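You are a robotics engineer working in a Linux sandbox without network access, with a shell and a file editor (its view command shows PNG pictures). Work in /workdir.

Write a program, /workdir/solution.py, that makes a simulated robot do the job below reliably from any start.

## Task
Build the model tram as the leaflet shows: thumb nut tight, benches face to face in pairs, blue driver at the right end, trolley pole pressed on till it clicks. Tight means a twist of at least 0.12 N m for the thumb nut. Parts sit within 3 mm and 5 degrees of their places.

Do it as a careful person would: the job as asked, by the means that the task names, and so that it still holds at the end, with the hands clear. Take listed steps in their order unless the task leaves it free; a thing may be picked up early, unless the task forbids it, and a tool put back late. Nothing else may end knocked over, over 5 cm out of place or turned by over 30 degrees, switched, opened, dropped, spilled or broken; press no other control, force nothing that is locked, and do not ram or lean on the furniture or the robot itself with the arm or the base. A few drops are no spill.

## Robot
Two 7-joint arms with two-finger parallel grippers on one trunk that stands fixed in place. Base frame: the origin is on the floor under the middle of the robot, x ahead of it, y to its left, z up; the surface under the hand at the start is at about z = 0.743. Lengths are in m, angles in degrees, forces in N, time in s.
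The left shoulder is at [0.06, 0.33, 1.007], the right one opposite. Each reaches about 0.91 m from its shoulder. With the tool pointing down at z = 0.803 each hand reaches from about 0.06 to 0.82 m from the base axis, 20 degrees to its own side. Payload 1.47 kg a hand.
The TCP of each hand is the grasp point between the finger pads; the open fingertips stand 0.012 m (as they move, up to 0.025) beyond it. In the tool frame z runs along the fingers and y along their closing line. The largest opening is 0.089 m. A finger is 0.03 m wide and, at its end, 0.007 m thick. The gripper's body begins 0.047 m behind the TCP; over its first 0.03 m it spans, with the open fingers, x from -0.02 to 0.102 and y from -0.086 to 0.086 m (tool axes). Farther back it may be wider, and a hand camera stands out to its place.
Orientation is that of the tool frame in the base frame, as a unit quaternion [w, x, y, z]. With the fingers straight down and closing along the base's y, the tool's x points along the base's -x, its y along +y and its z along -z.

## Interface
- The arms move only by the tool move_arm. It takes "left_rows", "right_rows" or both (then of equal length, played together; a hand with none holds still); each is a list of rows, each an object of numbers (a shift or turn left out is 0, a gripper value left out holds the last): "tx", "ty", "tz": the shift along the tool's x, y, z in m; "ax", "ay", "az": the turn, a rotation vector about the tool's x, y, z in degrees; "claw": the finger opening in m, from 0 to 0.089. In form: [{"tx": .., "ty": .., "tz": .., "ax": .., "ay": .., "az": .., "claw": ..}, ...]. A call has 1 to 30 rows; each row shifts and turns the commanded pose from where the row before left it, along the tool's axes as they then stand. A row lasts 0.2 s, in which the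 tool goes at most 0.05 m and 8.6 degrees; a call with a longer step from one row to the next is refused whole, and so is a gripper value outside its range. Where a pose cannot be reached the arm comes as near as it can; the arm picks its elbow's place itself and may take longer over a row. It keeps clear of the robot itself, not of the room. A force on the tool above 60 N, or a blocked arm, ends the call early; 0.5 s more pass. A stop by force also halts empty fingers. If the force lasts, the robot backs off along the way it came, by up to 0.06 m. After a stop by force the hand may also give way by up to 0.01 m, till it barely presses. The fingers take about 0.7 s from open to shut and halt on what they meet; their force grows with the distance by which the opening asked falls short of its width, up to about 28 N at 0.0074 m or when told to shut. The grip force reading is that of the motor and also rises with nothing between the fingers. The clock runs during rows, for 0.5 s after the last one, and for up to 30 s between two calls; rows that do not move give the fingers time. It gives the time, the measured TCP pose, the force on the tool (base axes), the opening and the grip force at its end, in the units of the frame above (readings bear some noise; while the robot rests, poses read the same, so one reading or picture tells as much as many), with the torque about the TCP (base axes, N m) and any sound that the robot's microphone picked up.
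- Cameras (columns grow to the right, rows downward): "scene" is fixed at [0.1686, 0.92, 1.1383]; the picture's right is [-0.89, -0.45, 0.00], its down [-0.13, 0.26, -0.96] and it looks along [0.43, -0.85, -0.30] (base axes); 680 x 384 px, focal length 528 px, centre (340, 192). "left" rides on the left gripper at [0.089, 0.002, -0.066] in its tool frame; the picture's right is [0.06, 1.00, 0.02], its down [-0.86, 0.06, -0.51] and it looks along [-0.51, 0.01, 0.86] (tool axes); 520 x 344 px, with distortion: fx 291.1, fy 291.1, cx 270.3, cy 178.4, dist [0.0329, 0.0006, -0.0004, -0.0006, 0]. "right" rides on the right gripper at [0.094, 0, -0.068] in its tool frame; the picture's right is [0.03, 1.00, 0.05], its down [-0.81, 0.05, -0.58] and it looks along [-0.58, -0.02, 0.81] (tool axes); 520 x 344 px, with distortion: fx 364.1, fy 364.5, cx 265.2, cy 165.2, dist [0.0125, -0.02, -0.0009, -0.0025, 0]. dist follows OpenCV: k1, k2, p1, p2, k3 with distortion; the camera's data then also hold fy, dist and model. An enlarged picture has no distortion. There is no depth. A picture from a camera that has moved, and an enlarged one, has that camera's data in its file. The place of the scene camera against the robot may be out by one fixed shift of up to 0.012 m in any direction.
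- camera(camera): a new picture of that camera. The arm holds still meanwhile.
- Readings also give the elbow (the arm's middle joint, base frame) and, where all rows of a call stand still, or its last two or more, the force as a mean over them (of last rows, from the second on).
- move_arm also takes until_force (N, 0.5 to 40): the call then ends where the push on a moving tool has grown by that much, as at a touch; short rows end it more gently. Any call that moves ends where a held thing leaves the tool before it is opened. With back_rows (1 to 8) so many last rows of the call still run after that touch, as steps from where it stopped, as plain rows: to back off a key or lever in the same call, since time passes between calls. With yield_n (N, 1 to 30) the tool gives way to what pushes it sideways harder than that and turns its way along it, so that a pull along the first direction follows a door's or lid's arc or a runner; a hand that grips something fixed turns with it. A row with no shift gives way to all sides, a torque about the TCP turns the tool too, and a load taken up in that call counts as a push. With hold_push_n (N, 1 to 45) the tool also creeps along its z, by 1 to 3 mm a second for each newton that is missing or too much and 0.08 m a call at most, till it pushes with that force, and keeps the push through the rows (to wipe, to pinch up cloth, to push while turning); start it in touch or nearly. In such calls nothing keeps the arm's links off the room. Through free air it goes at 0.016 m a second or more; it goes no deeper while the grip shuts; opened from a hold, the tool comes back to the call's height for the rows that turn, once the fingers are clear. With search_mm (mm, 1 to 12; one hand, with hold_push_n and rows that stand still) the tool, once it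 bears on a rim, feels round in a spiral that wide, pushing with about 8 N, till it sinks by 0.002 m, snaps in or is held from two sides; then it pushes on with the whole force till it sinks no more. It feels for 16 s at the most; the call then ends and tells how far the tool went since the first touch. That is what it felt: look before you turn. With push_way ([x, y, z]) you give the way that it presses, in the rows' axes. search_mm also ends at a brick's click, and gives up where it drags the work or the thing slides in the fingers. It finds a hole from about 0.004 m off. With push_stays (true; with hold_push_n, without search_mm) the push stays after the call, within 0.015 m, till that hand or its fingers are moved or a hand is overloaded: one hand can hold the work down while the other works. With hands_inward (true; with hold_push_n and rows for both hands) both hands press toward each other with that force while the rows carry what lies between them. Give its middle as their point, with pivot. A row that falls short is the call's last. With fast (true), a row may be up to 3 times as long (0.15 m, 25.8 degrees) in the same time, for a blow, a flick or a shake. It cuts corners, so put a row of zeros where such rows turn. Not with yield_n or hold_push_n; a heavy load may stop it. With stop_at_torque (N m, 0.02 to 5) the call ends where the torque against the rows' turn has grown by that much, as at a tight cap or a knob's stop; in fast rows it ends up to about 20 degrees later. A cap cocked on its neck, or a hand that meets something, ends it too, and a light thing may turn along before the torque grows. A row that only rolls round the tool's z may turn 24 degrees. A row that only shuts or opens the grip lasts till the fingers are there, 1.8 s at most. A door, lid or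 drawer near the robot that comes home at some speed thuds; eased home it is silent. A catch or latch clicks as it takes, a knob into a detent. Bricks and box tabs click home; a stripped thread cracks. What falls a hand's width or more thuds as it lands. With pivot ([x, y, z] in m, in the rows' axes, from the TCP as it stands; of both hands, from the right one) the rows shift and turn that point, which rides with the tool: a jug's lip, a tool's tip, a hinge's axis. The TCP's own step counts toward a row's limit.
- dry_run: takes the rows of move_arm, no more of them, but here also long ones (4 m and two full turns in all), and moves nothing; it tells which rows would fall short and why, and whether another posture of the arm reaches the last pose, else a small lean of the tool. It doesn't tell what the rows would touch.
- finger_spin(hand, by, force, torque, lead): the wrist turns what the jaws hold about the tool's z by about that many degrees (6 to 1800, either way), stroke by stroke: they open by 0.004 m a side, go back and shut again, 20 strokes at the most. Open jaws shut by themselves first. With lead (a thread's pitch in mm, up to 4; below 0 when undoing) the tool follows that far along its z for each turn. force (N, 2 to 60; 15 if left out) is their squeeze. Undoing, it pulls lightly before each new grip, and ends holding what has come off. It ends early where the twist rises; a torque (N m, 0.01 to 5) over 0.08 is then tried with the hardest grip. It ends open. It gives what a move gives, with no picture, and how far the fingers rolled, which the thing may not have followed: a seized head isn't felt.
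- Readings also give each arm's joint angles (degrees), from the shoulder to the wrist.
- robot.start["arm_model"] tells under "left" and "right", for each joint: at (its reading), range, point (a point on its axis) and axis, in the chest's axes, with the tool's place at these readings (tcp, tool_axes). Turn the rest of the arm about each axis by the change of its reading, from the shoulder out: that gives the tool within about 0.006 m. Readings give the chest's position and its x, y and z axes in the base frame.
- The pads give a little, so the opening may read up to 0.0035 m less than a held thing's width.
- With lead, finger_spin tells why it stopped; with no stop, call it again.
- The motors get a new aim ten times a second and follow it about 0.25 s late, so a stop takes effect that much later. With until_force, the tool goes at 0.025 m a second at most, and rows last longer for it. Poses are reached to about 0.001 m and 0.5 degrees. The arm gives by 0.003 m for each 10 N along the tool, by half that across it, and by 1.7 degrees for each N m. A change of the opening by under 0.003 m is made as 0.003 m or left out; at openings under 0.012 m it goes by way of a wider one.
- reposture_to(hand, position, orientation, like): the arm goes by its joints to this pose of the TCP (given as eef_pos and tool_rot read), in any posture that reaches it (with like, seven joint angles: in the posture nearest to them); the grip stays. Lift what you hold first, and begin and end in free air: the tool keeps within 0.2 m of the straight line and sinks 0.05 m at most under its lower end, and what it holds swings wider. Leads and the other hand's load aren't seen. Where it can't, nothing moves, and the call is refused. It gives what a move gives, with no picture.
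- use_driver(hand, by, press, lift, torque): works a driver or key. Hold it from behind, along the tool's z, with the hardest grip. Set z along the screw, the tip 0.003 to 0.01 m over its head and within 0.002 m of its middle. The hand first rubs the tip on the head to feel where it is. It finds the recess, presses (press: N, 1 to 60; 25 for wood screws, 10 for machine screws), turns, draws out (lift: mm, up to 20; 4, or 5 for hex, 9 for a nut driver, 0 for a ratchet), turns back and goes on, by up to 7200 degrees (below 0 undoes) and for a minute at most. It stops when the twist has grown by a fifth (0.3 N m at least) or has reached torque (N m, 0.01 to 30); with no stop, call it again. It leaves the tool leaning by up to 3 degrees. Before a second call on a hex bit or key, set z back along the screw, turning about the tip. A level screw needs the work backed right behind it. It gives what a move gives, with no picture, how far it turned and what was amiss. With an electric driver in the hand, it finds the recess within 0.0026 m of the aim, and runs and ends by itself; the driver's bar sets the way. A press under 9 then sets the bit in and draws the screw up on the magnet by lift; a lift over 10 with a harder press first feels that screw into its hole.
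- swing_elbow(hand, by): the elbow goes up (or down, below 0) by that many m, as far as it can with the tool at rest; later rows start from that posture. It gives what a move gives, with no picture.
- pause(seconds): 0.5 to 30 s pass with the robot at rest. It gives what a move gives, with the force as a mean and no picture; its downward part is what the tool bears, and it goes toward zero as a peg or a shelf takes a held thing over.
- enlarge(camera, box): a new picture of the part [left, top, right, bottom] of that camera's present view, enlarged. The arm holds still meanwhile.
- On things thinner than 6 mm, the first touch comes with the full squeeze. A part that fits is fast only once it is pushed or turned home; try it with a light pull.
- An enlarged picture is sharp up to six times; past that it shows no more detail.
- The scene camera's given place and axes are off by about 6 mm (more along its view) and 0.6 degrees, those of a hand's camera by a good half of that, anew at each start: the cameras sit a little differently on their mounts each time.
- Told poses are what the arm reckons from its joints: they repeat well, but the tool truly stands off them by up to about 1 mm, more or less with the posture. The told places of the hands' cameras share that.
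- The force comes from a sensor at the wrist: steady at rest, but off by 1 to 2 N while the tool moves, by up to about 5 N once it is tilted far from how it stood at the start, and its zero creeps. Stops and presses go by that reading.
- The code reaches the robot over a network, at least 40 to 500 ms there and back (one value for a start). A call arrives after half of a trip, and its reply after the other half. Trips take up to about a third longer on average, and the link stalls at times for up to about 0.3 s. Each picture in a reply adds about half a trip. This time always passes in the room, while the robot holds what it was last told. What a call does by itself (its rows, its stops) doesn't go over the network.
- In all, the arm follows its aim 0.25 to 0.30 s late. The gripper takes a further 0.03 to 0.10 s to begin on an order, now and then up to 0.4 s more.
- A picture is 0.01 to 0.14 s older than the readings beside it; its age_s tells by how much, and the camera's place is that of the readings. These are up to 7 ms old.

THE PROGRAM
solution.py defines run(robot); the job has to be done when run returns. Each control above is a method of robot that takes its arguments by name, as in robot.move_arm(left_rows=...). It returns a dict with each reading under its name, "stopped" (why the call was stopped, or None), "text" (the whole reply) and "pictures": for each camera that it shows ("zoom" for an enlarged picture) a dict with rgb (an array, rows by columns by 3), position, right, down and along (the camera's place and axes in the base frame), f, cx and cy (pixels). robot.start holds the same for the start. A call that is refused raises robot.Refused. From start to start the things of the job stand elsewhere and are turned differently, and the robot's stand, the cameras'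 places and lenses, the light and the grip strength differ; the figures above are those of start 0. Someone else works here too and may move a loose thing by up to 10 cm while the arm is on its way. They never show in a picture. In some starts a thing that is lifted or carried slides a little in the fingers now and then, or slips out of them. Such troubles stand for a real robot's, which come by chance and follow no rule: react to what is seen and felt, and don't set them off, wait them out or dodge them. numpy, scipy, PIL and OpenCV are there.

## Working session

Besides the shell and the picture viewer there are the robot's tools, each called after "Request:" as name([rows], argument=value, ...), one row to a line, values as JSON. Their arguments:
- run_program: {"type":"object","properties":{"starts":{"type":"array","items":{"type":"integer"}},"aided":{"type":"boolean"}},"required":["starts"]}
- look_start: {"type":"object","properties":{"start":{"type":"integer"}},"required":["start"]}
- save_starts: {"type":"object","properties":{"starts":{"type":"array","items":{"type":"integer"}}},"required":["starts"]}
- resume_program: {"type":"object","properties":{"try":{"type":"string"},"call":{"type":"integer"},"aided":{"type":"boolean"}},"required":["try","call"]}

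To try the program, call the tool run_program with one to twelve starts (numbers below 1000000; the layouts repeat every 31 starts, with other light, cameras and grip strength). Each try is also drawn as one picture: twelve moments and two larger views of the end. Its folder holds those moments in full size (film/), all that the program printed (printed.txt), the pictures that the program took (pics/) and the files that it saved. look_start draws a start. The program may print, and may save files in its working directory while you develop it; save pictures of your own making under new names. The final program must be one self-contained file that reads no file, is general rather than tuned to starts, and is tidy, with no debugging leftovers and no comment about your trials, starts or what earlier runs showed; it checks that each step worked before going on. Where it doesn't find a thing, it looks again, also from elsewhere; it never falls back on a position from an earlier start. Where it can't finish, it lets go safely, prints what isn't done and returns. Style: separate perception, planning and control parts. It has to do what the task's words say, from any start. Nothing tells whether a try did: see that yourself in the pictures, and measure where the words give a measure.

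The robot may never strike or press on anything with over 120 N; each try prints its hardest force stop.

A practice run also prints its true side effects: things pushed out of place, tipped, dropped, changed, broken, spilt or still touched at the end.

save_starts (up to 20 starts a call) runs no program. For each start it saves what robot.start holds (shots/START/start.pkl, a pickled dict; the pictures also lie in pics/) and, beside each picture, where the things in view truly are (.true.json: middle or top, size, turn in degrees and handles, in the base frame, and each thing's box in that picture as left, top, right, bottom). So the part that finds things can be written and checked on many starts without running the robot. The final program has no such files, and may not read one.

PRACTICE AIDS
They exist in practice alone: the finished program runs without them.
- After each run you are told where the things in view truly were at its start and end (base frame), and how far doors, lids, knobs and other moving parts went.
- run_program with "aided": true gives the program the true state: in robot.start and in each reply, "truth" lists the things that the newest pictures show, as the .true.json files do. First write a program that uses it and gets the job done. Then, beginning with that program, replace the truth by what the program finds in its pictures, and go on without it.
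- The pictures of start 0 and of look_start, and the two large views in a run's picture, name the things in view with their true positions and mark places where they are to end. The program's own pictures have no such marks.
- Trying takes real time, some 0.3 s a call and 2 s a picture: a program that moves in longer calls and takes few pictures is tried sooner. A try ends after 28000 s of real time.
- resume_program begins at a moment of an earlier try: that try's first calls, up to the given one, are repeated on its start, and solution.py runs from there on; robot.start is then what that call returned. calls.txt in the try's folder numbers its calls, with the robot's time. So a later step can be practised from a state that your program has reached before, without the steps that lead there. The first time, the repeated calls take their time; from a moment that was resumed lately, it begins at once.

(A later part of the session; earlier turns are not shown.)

Request:
run_program(starts=[141,166,167,168,169,170,171,172,173,174,175,176], aided=true)

```text
start 141: the program ran to its end; ended at 3063 s after 1617 calls; force stops 0; side effects: none; picture: runs/060_start141/film.png
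truly, at the start (base frame, m): cobbled plinth middle [0.605, 0.105, 0.771], turned -89.0 degrees; wheelset middle [0.544, 0.577, 0.75], turned 107.0 degrees; wheelset middle [0.456, -0.32, 0.75], turned -82.0 degrees; tram truck middle [0.392, 0.367, 0.752], turned 108.0 degrees; tram floor middle [0.424, 0.072, 0.743], turned -106.0 degrees; tram bench middle [0.495, -0.206, 0.754], turned -20.0 degrees; tram bench middle [0.461, -0.139, 0.754], turned -23.0 degrees; tram bench middle [0.62, 0.516, 0.754], turned 129.0 degrees; tram bench middle [0.406, -0.233, 0.754], turned 46.0 degrees; driver figure middle [0.462, -0.059, 0.759], turned 147.0 degrees; passenger figure middle [0.39, -0.082, 0.759], turned -122.0 degrees; tram side middle [0.482, 0.353, 0.771], turned -103.0 degrees; tram side middle [0.524, 0.343, 0.771], turned 77.0 degrees; tram cab middle [0.705, 0.089, 0.767], turned -115.0 degrees; tram cab middle [0.445, -0.258, 0.767], turned -4.0 degrees; tram roof middle [0.84, 0.343, 0.755], turned -177.0 degrees
truly, at the end (base frame, m): cobbled plinth middle [0.608, 0.104, 0.771], turned -89.0 degrees; wheelset middle [0.608, 0.136, 0.767], turned -89.0 degrees; tram truck middle [0.609, 0.104, 0.776], turned -89.0 degrees; tram floor middle [0.609, 0.104, 0.787], turned 91.0 degrees; tram bench middle [0.608, 0.128, 0.801], turned 91.0 degrees; tram bench middle [0.609, 0.08, 0.801], turned -89.0 degrees; tram bench middle [0.607, 0.158, 0.801], turned -88.0 degrees; tram bench middle [0.61, 0.05, 0.801], turned 91.0 degrees; driver figure middle [0.61, 0.031, 0.806], turned 56.0 degrees; passenger figure middle [0.607, 0.178, 0.806], turned -55.0 degrees; tram side middle [0.588, 0.104, 0.814], turned -89.0 degrees; tram side middle [0.629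, 0.104, 0.814], turned 91.0 degrees; tram cab middle [0.607, 0.199, 0.814], turned 91.0 degrees; tram cab middle [0.611, 0.009, 0.814], turned -89.0 degrees; tram roof middle [0.916, 0.334, 0.755], turned -178.0 degrees; destination box middle [0.641, 0.362, 0.748], turned 180.0 degrees
Setback: the bench slipped out of the fingers
Setback: the cab slipped out of the fingers
Setback: the roof is not where it was
Setback: the fingers met something on their way to the roof
Setback: the fingers met something on their way to the roof
Setback: the fingers met something on their way to the roof
Setback: the fingers met something on their way to the roof
Setback: the box slipped out of the fingers
Setback: the box slipped out of the fingers
Giving up: a step keeps failing
Not done: roof, right destination box, left destination box, trolley pole, pressing the trolley pole on

start 166: the program ran to its end; ended at 2110 s after 1159 calls; force stops 0; side effects: none; picture: runs/060_start166/film.png
truly, at the start (base frame, m): cobbled plinth middle [0.661, -0.146, 0.768], turned 98.0 degrees; wheelset middle [0.365, -0.242, 0.747], turned -113.0 degrees; wheelset middle [0.521, -0.374, 0.747], turned 23.0 degrees; tram truck middle [0.53, -0.07, 0.749], turned 114.0 degrees; tram floor middle [0.435, -0.044, 0.74], turned -94.0 degrees; tram bench middle [0.595, 0.1, 0.75], turned 85.0 degrees; tram bench middle [0.835, -0.314, 0.75], turned -3.0 degrees; tram bench middle [0.514, 0.399, 0.75], turned 129.0 degrees; tram bench middle [0.433, -0.268, 0.75], turned -36.0 degrees; driver figure middle [0.499, -0.528, 0.756], turned -61.0 degrees; passenger figure middle [0.421, -0.196, 0.756], turned 29.0 degrees; tram side middle [0.525, 0.206, 0.768],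 turned -94.0 degrees; tram side middle [0.569, 0.203, 0.768], turned 86.0 degrees; tram cab middle [0.532, -0.435, 0.764], turned 134.0 degrees; tram cab middle [0.484, -0.287, 0.764], turned -47.0 degrees; tram roof middle [0.679, 0.12, 0.751], turned -102.0 degrees
truly, at the end (base frame, m): cobbled plinth middle [0.64, -0.204, 0.768], turned 82.0 degrees; tram truck middle [0.64, -0.203, 0.773], turned 82.0 degrees; tram floor middle [0.64, -0.203, 0.784], turned -98.0 degrees; tram bench middle [0.632, -0.256, 0.797], turned 82.0 degrees; tram bench middle [0.647, -0.15, 0.797], turned -97.0 degrees; tram bench middle [0.643, -0.179, 0.797], turned 82.0 degrees; tram bench middle [0.636, -0.226, 0.797], turned -98.0 degrees; driver figure middle [0.65, -0.13, 0.803], turned -11.0 degrees; passenger figure middle [0.629, -0.276, 0.803], turned -95.0 degrees; tram side middle [0.661, -0.206, 0.811], turned 82.0 degrees; tram side middle [0.619, -0.2, 0.811], turned -98.0 degrees; tram cab middle [0.627, -0.297, 0.811], turned -98.0 degrees; tram cab middle [0.653, -0.109, 0.811], turned 82.0 degrees; tram roof middle [0.641, -0.202, 0.848], turned 82.0 degrees; destination box middle [0.654, -0.109, 0.849], turned 82.0 degrees; destination box middle [0.628, -0.295, 0.849], turned 82.0 degrees
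Setback: the bench is not where it was
Setback: the bench lies a little differently
Setback: the side lies a little differently
Setback: the trolley pole points aside
The tram is built.

start 167: the program ran to its end; ended at 1749 s after 1063 calls; force stops 0; side effects: none; picture: runs/060_start167/film.png
truly, at the start (base frame, m): cobbled plinth middle [0.686, 0.079, 0.769], turned 46.0 degrees; wheelset middle [0.65, 0.568, 0.748], turned -168.0 degrees; wheelset middle [0.533, -0.181, 0.748], turned -125.0 degrees; tram truck middle [0.635, 0.294, 0.75], turned 6.0 degrees; tram floor middle [0.493, 0.127, 0.741], turned -93.0 degrees; tram bench middle [0.48, -0.243, 0.751], turned -39.0 degrees; tram bench middle [0.571, -0.157, 0.751], turned -58.0 degrees; tram bench middle [0.624, -0.405, 0.751], turned 17.0 degrees; tram bench middle [0.6, -0.114, 0.751], turned 142.0 degrees; driver figure middle [0.565, -0.336, 0.757], turned 21.0 degrees; passenger figure middle [0.538, -0.415, 0.757], turned -22.0 degrees; tram side middle [0.571, 0.433, 0.769], turned -93.0 degrees; tram side middle [0.615, 0.431, 0.769], turned 87.0 degrees; tram cab middle [0.512, -0.109, 0.765], turned -85.0 degrees; tram cab middle [0.518, -0.307, 0.765], turned 1.0 degrees; tram roof middle [0.798, 0.39, 0.752], turned 2.0 degrees
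truly, at the end (base frame, m): cobbled plinth middle [0.621, 0.086, 0.769], turned 76.0 degrees; wheelset middle [0.614, 0.054, 0.765], turned -104.0 degrees; tram truck middle [0.622, 0.085, 0.774], turned 76.0 degrees; tram floor middle [0.622, 0.085, 0.785], turned -105.0 degrees; tram bench middle [0.628, 0.108, 0.798], turned 76.0 degrees; tram bench middle [0.616, 0.063, 0.798], turned -105.0 degrees; tram bench middle [0.635, 0.137, 0.798], turned -105.0 degrees; tram bench middle [0.608, 0.033, 0.798], turned 76.0 degrees; driver figure middle [0.641, 0.156, 0.804], turned -33.0 degrees; passenger figure middle [0.603, 0.014, 0.804], turned -126.0 degrees; tram side middle [0.643, 0.08, 0.812], turned 75.0 degrees; tram side middle [0.602, 0.09, 0.812], turned -105.0 degrees; tram cab middle [0.646, 0.178, 0.812], turned 75.0 degrees; tram cab middle [0.599, -0.007, 0.812], turned -105.0 degrees; tram roof middle [0.623, 0.085, 0.849], turned 75.0 degrees; destination box middle [0.6, -0.006, 0.85], turned 76.0 degrees
Setback: the driver does not go in
The tram is built.

start 168: the program ran to its end; ended at 2456 s after 1361 calls; force stops 0; side effects: none; picture: runs/060_start168/film.png
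truly, at the start (base frame, m): cobbled plinth middle [0.598, -0.014, 0.766], turned -25.0 degrees; wheelset middle [0.505, -0.311, 0.745], turned 159.0 degrees; wheelset middle [0.534, 0.503, 0.745], turned -13.0 degrees; tram truck middle [0.406, 0.209, 0.747], turned -121.0 degrees; tram floor middle [0.378, 0.011, 0.738], turned -86.0 degrees; tram bench middle [0.38, -0.194, 0.748], turned -175.0 degrees; tram bench middle [0.386, -0.272, 0.748], turned -24.0 degrees; tram bench middle [0.518, 0.384, 0.748], turned -106.0 degrees; tram bench middle [0.491, -0.439, 0.748], turned -101.0 degrees; driver figure middle [0.538, -0.159, 0.754], turned -49.0 degrees; passenger figure middle [0.399, -0.393, 0.754], turned 158.0 degrees; tram side middle [0.497, 0.245, 0.766], turned -97.0 degrees; tram side middle [0.54, 0.24, 0.766], turned 83.0 degrees; tram cab middle [0.533, -0.233, 0.762], turned 174.0 degrees; tram cab middle [0.679, -0.213, 0.762], turned 150.0 degrees; tram roof middle [0.67, 0.223, 0.749], turned 55.0 degrees
truly, at the end (base frame, m): cobbled plinth middle [0.561, -0.04, 0.766], turned -101.0 degrees; tram truck middle [0.561, -0.04, 0.771], turned 79.0 degrees; tram floor middle [0.561, -0.041, 0.782], turned -101.0 degrees; tram bench middle [0.551, -0.094, 0.795], turned 79.0 degrees; tram bench middle [0.571, 0.012, 0.795], turned -101.0 degrees; tram bench middle [0.565, -0.018, 0.795], turned 79.0 degrees; driver figure middle [0.548, -0.113, 0.801], turned 116.0 degrees; tram side middle [0.54, -0.037, 0.809], turned -101.0 degrees; tram side middle [0.582, -0.045, 0.809], turned 79.0 degrees; tram cab middle [0.579, 0.053, 0.809], turned 79.0 degrees; tram cab middle [0.544, -0.135, 0.809], turned -101.0 degrees; tram roof middle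 [0.562, -0.042, 0.846], turned -101.0 degrees; destination box middle [0.58, 0.051, 0.847], turned -101.0 degrees; destination box middle [0.545, -0.134, 0.847], turned 79.0 degrees; trolley pole middle [0.566, -0.016, 0.879], turned -100.0 degrees; pole rest middle [0.665, -0.293, 0.742], turned -140.0 degrees
Setback: the plinth is not where it was
Setback: the box slipped out of the fingers
Setback: the pole slipped out of the fingers
Setback: the pole slipped out of the fingers
Setback: the pole slipped out of the fingers
Setback: the pole slipped out of the fingers
Setback: the trolley pole points aside
The tram is built.

start 169: the program ran to its end; ended at 1490 s after 941 calls; force stops 0; side effects: none; picture: runs/060_start169/film.png
truly, at the start (base frame, m): cobbled plinth middle [0.531, 0.093, 0.774], turned 88.0 degrees; wheelset middle [0.41, 0.218, 0.753], turned -79.0 degrees; wheelset middle [0.342, 0.412, 0.753], turned -174.0 degrees; tram truck middle [0.38, 0.302, 0.755], turned -146.0 degrees; tram floor middle [0.42, 0.061, 0.746], turned 89.0 degrees; tram bench middle [0.5, -0.227, 0.756], turned 110.0 degrees; tram bench middle [0.713, 0.054, 0.756], turned 179.0 degrees; tram bench middle [0.463, -0.303, 0.756], turned -162.0 degrees; tram bench middle [0.418, -0.315, 0.756], turned 54.0 degrees; driver figure middle [0.497, -0.154, 0.761], turned -89.0 degrees; passenger figure middle [0.469, -0.086, 0.761], turned 36.0 degrees; tram side middle [0.473, 0.369, 0.774], turned -88.0 degrees; tram side middle [0.517, 0.37, 0.774], turned 92.0 degrees; tram cab middle [0.782, -0.221, 0.77], turned -149.0 degrees; tram cab middle [0.738, -0.08, 0.77], turned 31.0 degrees; tram roof middle [0.79, 0.441, 0.757], turned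 -131.0 degrees
truly, at the end (base frame, m): cobbled plinth middle [0.529, 0.089, 0.774], turned 90.0 degrees; wheelset middle [0.53, 0.057, 0.77], turned -90.0 degrees; wheelset middle [0.531, 0.121, 0.77], turned -91.0 degrees; tram truck middle [0.529, 0.089, 0.779], turned -91.0 degrees; tram floor middle [0.529, 0.088, 0.79], turned -91.0 degrees; tram bench middle [0.529, 0.065, 0.803], turned -91.0 degrees; tram bench middle [0.53, 0.142, 0.803], turned -91.0 degrees; driver figure middle [0.53, 0.162, 0.808], turned -31.0 degrees; passenger figure middle [0.529, 0.015, 0.808], turned -79.0 degrees; tram side middle [0.55, 0.088, 0.817], turned 89.0 degrees; tram side middle [0.508, 0.089, 0.817], turned -91.0 degrees; tram cab middle [0.528, -0.007, 0.817], turned -91.0 degrees; tram cab middle [0.531, 0.184, 0.817], turned 89.0 degrees; tram roof middle [0.53, 0.088, 0.854], turned -91.0 degrees; destination box middle [0.529, -0.006, 0.855], turned -91.0 degrees; destination box middle [0.53, 0.183, 0.855], turned -91.0 degrees
The tram is built.

start 170: the program ran to its end; ended at 2138 s after 1188 calls; force stops 0; side effects: none; picture: runs/060_start170/film.png
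truly, at the start (base frame, m): cobbled plinth middle [0.602, -0.201, 0.769], turned -9.0 degrees; wheelset middle [0.682, -0.041, 0.748], turned 48.0 degrees; wheelset middle [0.536, 0.336, 0.748], turned 77.0 degrees; tram truck middle [0.426, 0.157, 0.75], turned -106.0 degrees; tram floor middle [0.41, -0.061, 0.741], turned 64.0 degrees; tram bench middle [0.735, -0.451, 0.751], turned 133.0 degrees; tram bench middle [0.398, -0.353, 0.751], turned -161.0 degrees; tram bench middle [0.373, -0.386, 0.751], turned 5.0 degrees; tram bench middle [0.543, -0.511, 0.751], turned -62.0 degrees; driver figure middle [0.459, -0.299, 0.757], turned -18.0 degrees; passenger figure middle [0.435, -0.22, 0.757], turned -144.0 degrees; tram side middle [0.579, 0.215, 0.769], turned -114.0 degrees; tram side middle [0.619, 0.197, 0.769], turned 66.0 degrees; tram cab middle [0.566, -0.331, 0.765], turned 140.0 degrees; tram cab middle [0.649, -0.526, 0.765], turned 106.0 degrees; tram roof middle [0.818, 0.117, 0.752], turned -19.0 degrees
truly, at the end (base frame, m): cobbled plinth middle [0.561, -0.041, 0.769], turned 80.0 degrees; wheelset middle [0.567, -0.01, 0.765], turned 80.0 degrees; wheelset middle [0.556, -0.073, 0.765], turned 80.0 degrees; tram truck middle [0.561, -0.041, 0.774], turned 80.0 degrees; tram floor middle [0.561, -0.041, 0.785], turned 80.0 degrees; tram bench middle [0.571, 0.013, 0.798], turned -100.0 degrees; tram bench middle [0.566, -0.017, 0.798], turned 80.0 degrees; driver figure middle [0.574, 0.033, 0.804], turned 53.0 degrees; passenger figure middle [0.548, -0.114, 0.804], turned 105.0 degrees; tram side middle [0.582, -0.045, 0.812], turned 80.0 degrees; tram side middle [0.541, -0.037, 0.812], turned -100.0 degrees; tram cab middle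 [0.544, -0.134, 0.812], turned -100.0 degrees; tram cab middle [0.578, 0.053, 0.812], turned 80.0 degrees; tram roof middle [0.561, -0.041, 0.849], turned -100.0 degrees; destination box middle [0.544, -0.133, 0.85], turned -100.0 degrees; destination box middle [0.579, 0.052, 0.85], turned -100.0 degrees
Setback: the pole is not where it was
Setback: there is no way to get at the pole
The tram is built.

start 171: the program ran to its end; ended at 1594 s after 1004 calls; force stops 0; side effects: none; picture: runs/060_start171/film.png
truly, at the start (base frame, m): cobbled plinth middle [0.647, 0.106, 0.775], turned 125.0 degrees; wheelset middle [0.399, 0.023, 0.754], turned 42.0 degrees; wheelset middle [0.373, 0.13, 0.754], turned 108.0 degrees; tram truck middle [0.385, 0.311, 0.756], turned -68.0 degrees; tram floor middle [0.474, 0.02, 0.747], turned 100.0 degrees; tram bench middle [0.544, -0.119, 0.757], turned -163.0 degrees; tram bench middle [0.513, -0.243, 0.757], turned -120.0 degrees; tram bench middle [0.496, -0.294, 0.757], turned 40.0 degrees; tram bench middle [0.49, -0.399, 0.757], turned -116.0 degrees; passenger figure middle [0.467, -0.209, 0.763], turned 178.0 degrees; tram side middle [0.538, 0.4, 0.775], turned -87.0 degrees; tram side middle [0.582, 0.402, 0.775], turned 93.0 degrees; tram cab middle [0.395, -0.075, 0.771], turned -7.0 degrees; tram cab middle [0.716, -0.123, 0.771], turned 17.0 degrees; tram roof middle [0.765, 0.503, 0.758], turned -72.0 degrees; destination box middle [0.514, 0.217, 0.751], turned 0.0 degrees
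truly, at the end (base frame, m): cobbled plinth middle [0.619, 0.06, 0.775], turned 95.0 degrees; wheelset middle [0.616, 0.092, 0.771], turned 95.0 degrees; wheelset middle [0.622, 0.028, 0.771], turned -85.0 degrees; tram truck middle [0.619, 0.06, 0.78], turned -85.0 degrees; tram floor middle [0.619, 0.06, 0.791], turned -85.0 degrees; tram bench middle [0.625, 0.007, 0.804], turned 95.0 degrees; tram bench middle [0.621, 0.036, 0.804], turned -84.0 degrees; tram bench middle [0.614, 0.114, 0.804], turned -85.0 degrees; tram bench middle [0.617, 0.084, 0.804], turned 95.0 degrees; driver figure middle [0.612, 0.134, 0.809], turned -4.0 degrees; passenger figure middle [0.627, -0.014, 0.809], turned 93.0 degrees; tram side middle [0.64, 0.062, 0.818], turned 95.0 degrees; tram side middle [0.598, 0.058, 0.818], turned -85.0 degrees; tram cab middle [0.611, 0.155, 0.818], turned 95.0 degrees; tram cab middle [0.629, -0.035, 0.818], turned -85.0 degrees; tram roof middle [0.62, 0.06, 0.855], turned 95.0 degrees
Setback: the bench slipped out of the fingers
The tram is built.

start 172: the program ran to its end; ended at 1822 s after 1005 calls; force stops 0; side effects: none; picture: runs/060_start172/film.png
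truly, at the start (base frame, m): cobbled plinth middle [0.605, 0.105, 0.771], turned -89.0 degrees; wheelset middle [0.544, 0.577, 0.75], turned 107.0 degrees; wheelset middle [0.456, -0.32, 0.75], turned -82.0 degrees; tram truck middle [0.392, 0.367, 0.752], turned 108.0 degrees; tram floor middle [0.424, 0.072, 0.743], turned -106.0 degrees; tram bench middle [0.495, -0.206, 0.754], turned -20.0 degrees; tram bench middle [0.461, -0.139, 0.754], turned -23.0 degrees; tram bench middle [0.62, 0.516, 0.754], turned 129.0 degrees; tram bench middle [0.406, -0.233, 0.754], turned 46.0 degrees; driver figure middle [0.462, -0.059, 0.759], turned 147.0 degrees; passenger figure middle [0.39, -0.082, 0.759], turned -122.0 degrees; tram side middle [0.482, 0.353, 0.771], turned -103.0 degrees; tram side middle [0.524, 0.343, 0.771], turned 77.0 degrees; tram cab middle [0.705, 0.089, 0.767], turned -115.0 degrees; tram cab middle [0.445, -0.258, 0.767], turned -4.0 degrees; tram roof middle [0.84, 0.343, 0.755], turned -177.0 degrees
truly, at the end (base frame, m): cobbled plinth middle [0.605, 0.105, 0.771], turned -89.0 degrees; wheelset middle [0.605, 0.138, 0.767], turned -89.0 degrees; tram truck middle [0.605, 0.106, 0.776], turned -89.0 degrees; tram floor middle [0.606, 0.106, 0.787], turned 91.0 degrees; tram bench middle [0.606, 0.081, 0.801], turned -89.0 degrees; tram bench middle [0.606, 0.129, 0.801], turned 91.0 degrees; tram bench middle [0.606, 0.16, 0.801], turned -89.0 degrees; tram bench middle [0.607, 0.051, 0.801], turned 91.0 degrees; driver figure middle [0.607, 0.031, 0.806], turned 58.0 degrees; tram side middle [0.585, 0.105, 0.814], turned -89.0 degrees; tram side middle [0.627, 0.106, 0.814], turned 91.0 degrees; tram cab middle [0.605, 0.201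, 0.814], turned 91.0 degrees; tram cab middle [0.607, 0.01, 0.814], turned -89.0 degrees; tram roof middle [0.606, 0.107, 0.852], turned 91.0 degrees; destination box middle [0.605, 0.201, 0.853], turned -89.0 degrees; destination box middle [0.608, 0.013, 0.853], turned -89.0 degrees
Setback: the box is not where it was
The tram is built.

start 173: the program ran to its end; ended at 2220 s after 1133 calls; force stops 0; side effects: none; picture: runs/060_start173/film.png
truly, at the start (base frame, m): cobbled plinth middle [0.721, -0.012, 0.772], turned -110.0 degrees; wheelset middle [0.456, -0.457, 0.751], turned -142.0 degrees; wheelset middle [0.834, -0.409, 0.751], turned 167.0 degrees; tram truck middle [0.519, 0.103, 0.753], turned 166.0 degrees; tram floor middle [0.577, -0.088, 0.744], turned 90.0 degrees; tram bench middle [0.498, -0.312, 0.754], turned 171.0 degrees; tram bench middle [0.452, -0.166, 0.754], turned 96.0 degrees; tram bench middle [0.718, -0.259, 0.754], turned -161.0 degrees; tram bench middle [0.607, -0.567, 0.754], turned -33.0 degrees; driver figure middle [0.649, -0.229, 0.759], turned 107.0 degrees; passenger figure middle [0.515, -0.393, 0.759], turned 144.0 degrees; tram side middle [0.6, 0.213, 0.772], turned -93.0 degrees; tram side middle [0.644, 0.21, 0.772], turned 87.0 degrees; tram cab middle [0.727, -0.201, 0.768], turned -95.0 degrees; tram cab middle [0.897, -0.344, 0.768], turned 36.0 degrees; tram roof middle [0.734, 0.288, 0.755], turned -101.0 degrees
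truly, at the end (base frame, m): cobbled plinth middle [0.559, -0.104, 0.772], turned -98.0 degrees; tram truck middle [0.559, -0.104, 0.777], turned 82.0 degrees; tram floor middle [0.559, -0.104, 0.788], turned 82.0 degrees; tram bench middle [0.555, -0.128, 0.801], turned -98.0 degrees; tram bench middle [0.567, -0.051, 0.801], turned -98.0 degrees; tram bench middle [0.552, -0.158, 0.801], turned 82.0 degrees; tram bench middle [0.562, -0.081, 0.801], turned 82.0 degrees; driver figure middle [0.549, -0.177, 0.806], turned 4.0 degrees; passenger figure middle [0.569, -0.032, 0.806], turned -145.0 degrees; tram side middle [0.538, -0.102, 0.815], turned -98.0 degrees; tram side middle [0.58, -0.108, 0.815], turned 82.0 degrees; tram cab middle [0.546, -0.199, 0.815], turned -98.0 degrees; tram cab middle [0.572, -0.01, 0.815], turned 82.0 degrees; tram roof middle [0.56, -0.104, 0.852], turned 82.0 degrees; destination box middle [0.573, -0.011, 0.853], turned 82.0 degrees; destination box middle [0.547, -0.197, 0.853], turned 82.0 degrees
Setback: the plinth slipped out of the fingers
Setback: the floor slipped out of the fingers
Setback: the fingers did not close on the floor
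Setback: the nut lies a little differently
The tram is built.

start 174: the program ran to its end; ended at 2057 s after 1039 calls; force stops 0; side effects: none; picture: runs/060_start174/film.png
truly, at the start (base frame, m): cobbled plinth middle [0.714, 0.104, 0.769], turned -89.0 degrees; wheelset middle [0.487, -0.142, 0.748], turned -26.0 degrees; wheelset middle [0.463, -0.036, 0.748], turned -174.0 degrees; tram truck middle [0.661, 0.31, 0.75], turned 106.0 degrees; tram floor middle [0.498, 0.142, 0.741], turned -87.0 degrees; tram bench middle [0.411, -0.038, 0.752], turned -98.0 degrees; tram bench middle [0.43, 0.594, 0.752], turned 30.0 degrees; tram bench middle [0.466, 0.354, 0.752], turned -96.0 degrees; tram bench middle [0.518, -0.333, 0.752], turned -48.0 degrees; driver figure middle [0.711, -0.051, 0.757], turned -94.0 degrees; passenger figure middle [0.526, -0.108, 0.757], turned -60.0 degrees; tram side middle [0.551, 0.458, 0.769], turned -87.0 degrees; tram side middle [0.595, 0.461, 0.769], turned 93.0 degrees; tram cab middle [0.593, -0.103, 0.765], turned 93.0 degrees; tram cab middle [0.413, 0.09, 0.765], turned -160.0 degrees; tram roof middle [0.785, 0.512, 0.753], turned -27.0 degrees
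truly, at the end (base frame, m): cobbled plinth middle [0.623, 0.08, 0.769], turned -106.0 degrees; wheelset middle [0.632, 0.111, 0.765], turned 75.0 degrees; tram truck middle [0.624, 0.081, 0.774], turned -105.0 degrees; tram floor middle [0.623, 0.081, 0.785], turned -106.0 degrees; tram bench middle [0.63, 0.103, 0.799], turned 74.0 degrees; tram bench middle [0.617, 0.058, 0.799], turned -106.0 degrees; tram bench middle [0.638, 0.132, 0.799], turned -106.0 degrees; tram bench middle [0.609, 0.029, 0.799], turned 74.0 degrees; passenger figure middle [0.643, 0.152, 0.804], turned 13.0 degrees; tram side middle [0.644, 0.075, 0.812], turned 74.0 degrees; tram side middle [0.603, 0.086, 0.812], turned -106.0 degrees; tram cab middle [0.649, 0.172, 0.812], turned 74.0 degrees; tram cab middle [0.597, -0.011, 0.812], turned -106.0 degrees; tram roof middle [0.623, 0.08, 0.85], turned -106.0 degrees; destination box middle [0.597, -0.01, 0.851], turned -106.0 degrees; destination box middle [0.649, 0.171, 0.851], turned 74.0 degrees
Setback: the bench 4 met something above its place
Setback: the box slipped out of the fingers
The tram is built.

start 175: the program ran to its end; ended at 1661 s after 1048 calls; force stops 0; side effects: none; picture: runs/060_start175/film.png
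truly, at the start (base frame, m): cobbled plinth middle [0.673, 0.034, 0.764], turned -77.0 degrees; wheelset middle [0.476, -0.351, 0.743], turned -172.0 degrees; wheelset middle [0.438, 0.583, 0.743], turned -161.0 degrees; tram truck middle [0.407, 0.326, 0.745], turned 159.0 degrees; tram floor middle [0.459, 0.148, 0.736], turned -80.0 degrees; tram bench middle [0.477, -0.101, 0.746], turned 30.0 degrees; tram bench middle [0.419, -0.227, 0.746], turned 3.0 degrees; tram bench middle [0.637, -0.19, 0.746], turned 88.0 degrees; tram bench middle [0.563, -0.247, 0.746], turned 176.0 degrees; driver figure middle [0.63, -0.369, 0.752], turned 159.0 degrees; passenger figure middle [0.54, -0.101, 0.752], turned 1.0 degrees; tram side middle [0.495, 0.396, 0.764], turned -79.0 degrees; tram side middle [0.538, 0.404, 0.764], turned 101.0 degrees; tram cab middle [0.468, -0.024, 0.76], turned -81.0 degrees; tram cab middle [0.578, -0.177, 0.76], turned -157.0 degrees; tram roof middle [0.728, 0.415, 0.747], turned 102.0 degrees
truly, at the end (base frame, m): cobbled plinth middle [0.647, 0.055, 0.764], turned -106.0 degrees; wheelset middle [0.656, 0.086, 0.76], turned 73.0 degrees; tram truck middle [0.648, 0.055, 0.769], turned 73.0 degrees; tram floor middle [0.648, 0.055, 0.78], turned 73.0 degrees; tram bench middle [0.663, 0.106, 0.793], turned -107.0 degrees; tram bench middle [0.641, 0.033, 0.793], turned -107.0 degrees; tram bench middle [0.632, 0.004, 0.793], turned 73.0 degrees; driver figure middle [0.627, -0.016, 0.799], turned 11.0 degrees; passenger figure middle [0.669, 0.126, 0.799], turned 54.0 degrees; tram side middle [0.628, 0.061, 0.807], turned -107.0 degrees; tram side middle [0.668, 0.049, 0.807], turned 73.0 degrees; tram cab middle [0.62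, -0.036, 0.807], turned -107.0 degrees; tram cab middle [0.675, 0.146, 0.807], turned 73.0 degrees; tram roof middle [0.648, 0.056, 0.844], turned -107.0 degrees; destination box middle [0.675, 0.146, 0.845], turned 73.0 degrees; destination box middle [0.621, -0.034, 0.845], turned -107.0 degrees
Setback: the cab is not where it was
Setback: the box is not where it was
The tram is built.

start 176: the program ran to its end; ended at 1734 s after 1036 calls; force stops 0; side effects: none; picture: runs/060_start176/film.png
truly, at the start (base frame, m): cobbled plinth middle [0.68, -0.065, 0.775], turned 8.0 degrees; wheelset middle [0.53, -0.18, 0.754], turned 143.0 degrees; wheelset middle [0.634, 0.445, 0.754], turned -37.0 degrees; tram truck middle [0.676, 0.096, 0.756], turned -159.0 degrees; tram floor middle [0.502, 0.088, 0.747], turned -104.0 degrees; tram bench middle [0.492, -0.339, 0.757], turned -25.0 degrees; tram bench middle [0.583, -0.391, 0.757], turned 81.0 degrees; tram bench middle [0.51, -0.255, 0.757], turned 158.0 degrees; tram bench middle [0.422, -0.221, 0.757], turned -46.0 degrees; driver figure middle [0.454, -0.153, 0.763], turned 22.0 degrees; passenger figure middle [0.744, -0.337, 0.763], turned -61.0 degrees; tram side middle [0.56, 0.326, 0.775], turned -103.0 degrees; tram side middle [0.603, 0.316, 0.775], turned 77.0 degrees; tram cab middle [0.432, 0.057, 0.771], turned -10.0 degrees; tram cab middle [0.458, -0.083, 0.771], turned -111.0 degrees; tram roof middle [0.824, 0.379, 0.758], turned -134.0 degrees
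truly, at the end (base frame, m): cobbled plinth middle [0.621, 0.041, 0.775], turned 83.0 degrees; wheelset middle [0.624, 0.073, 0.771], turned -97.0 degrees; wheelset middle [0.617, 0.009, 0.771], turned 83.0 degrees; tram truck middle [0.621, 0.041, 0.78], turned -97.0 degrees; tram floor middle [0.621, 0.041, 0.791], turned 83.0 degrees; tram bench middle [0.624, 0.065, 0.804], turned 83.0 degrees; tram bench middle [0.614, -0.012, 0.804], turned 83.0 degrees; tram bench middle [0.628, 0.094, 0.804], turned -97.0 degrees; tram bench middle [0.618, 0.017, 0.804], turned -97.0 degrees; driver figure middle [0.63, 0.114, 0.81], turned 66.0 degrees; passenger figure middle [0.612, -0.032, 0.81], turned -169.0 degrees; tram side middle [0.642, 0.039, 0.818], turned 83.0 degrees; tram side middle [0.6, 0.044, 0.818], turned -97.0 degrees; tram cab middle [0.633, 0.136, 0.818], turned 83.0 degrees; tram cab middle [0.609, -0.053, 0.818], turned -97.0 degrees; tram roof middle [0.621, 0.04, 0.855], turned -97.0 degrees
Setback: the bench slipped out of the fingers
The tram is built.
```

```bash
cd /workdir && python3 dev/sl.py 060_start141 | tail -70 | cut -c1-220
```

```text
060_start141  |208 L:wheel |234 R:wheel |263 L:truck 25 26 |298 L:floor-mv0 |316 L:floor |338 L:nut 11 12 6 p14 6 sk0.03 |442 L:bench |468 L:bench |495 L:bench |520 R:bench-mv0 SLIP lost pin |569 R:bench |595 L:drive 4 1
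  [886] SETBACK the roof is not where it was 1
 pin |907 L:roof-mv45
  [916] SETBACK the fingers met something on their way to the roof 1
 pin |937 L:roof-mv45
  [944] SETBACK the fingers met something on their way to the roof 1
 pin |967 L:roof-mv45
  [974] SETBACK the fingers met something on their way to the roof 1
 pin |997 L:roof-mv45
  [1007] SETBACK the fingers met something on their way to the roof 1
 pin pin |1044 R:pole-mv9 |1061 L:box-mv0 |1083 L:box-mv0 |1101 L:box-mv0 |1119 L:box-mv0 |1137 L:box-mv0 |1154 L:box-mv0 |1172 L:box-mv0 |1190 L:box-mv0 |1208 L:box-mv0 |1225 L:box-mv0 SLIP lost pin |1256 L:box-mv0 |127
  [1617] END real 2830 cpu 577 elbow -0.4288 MB 423
```

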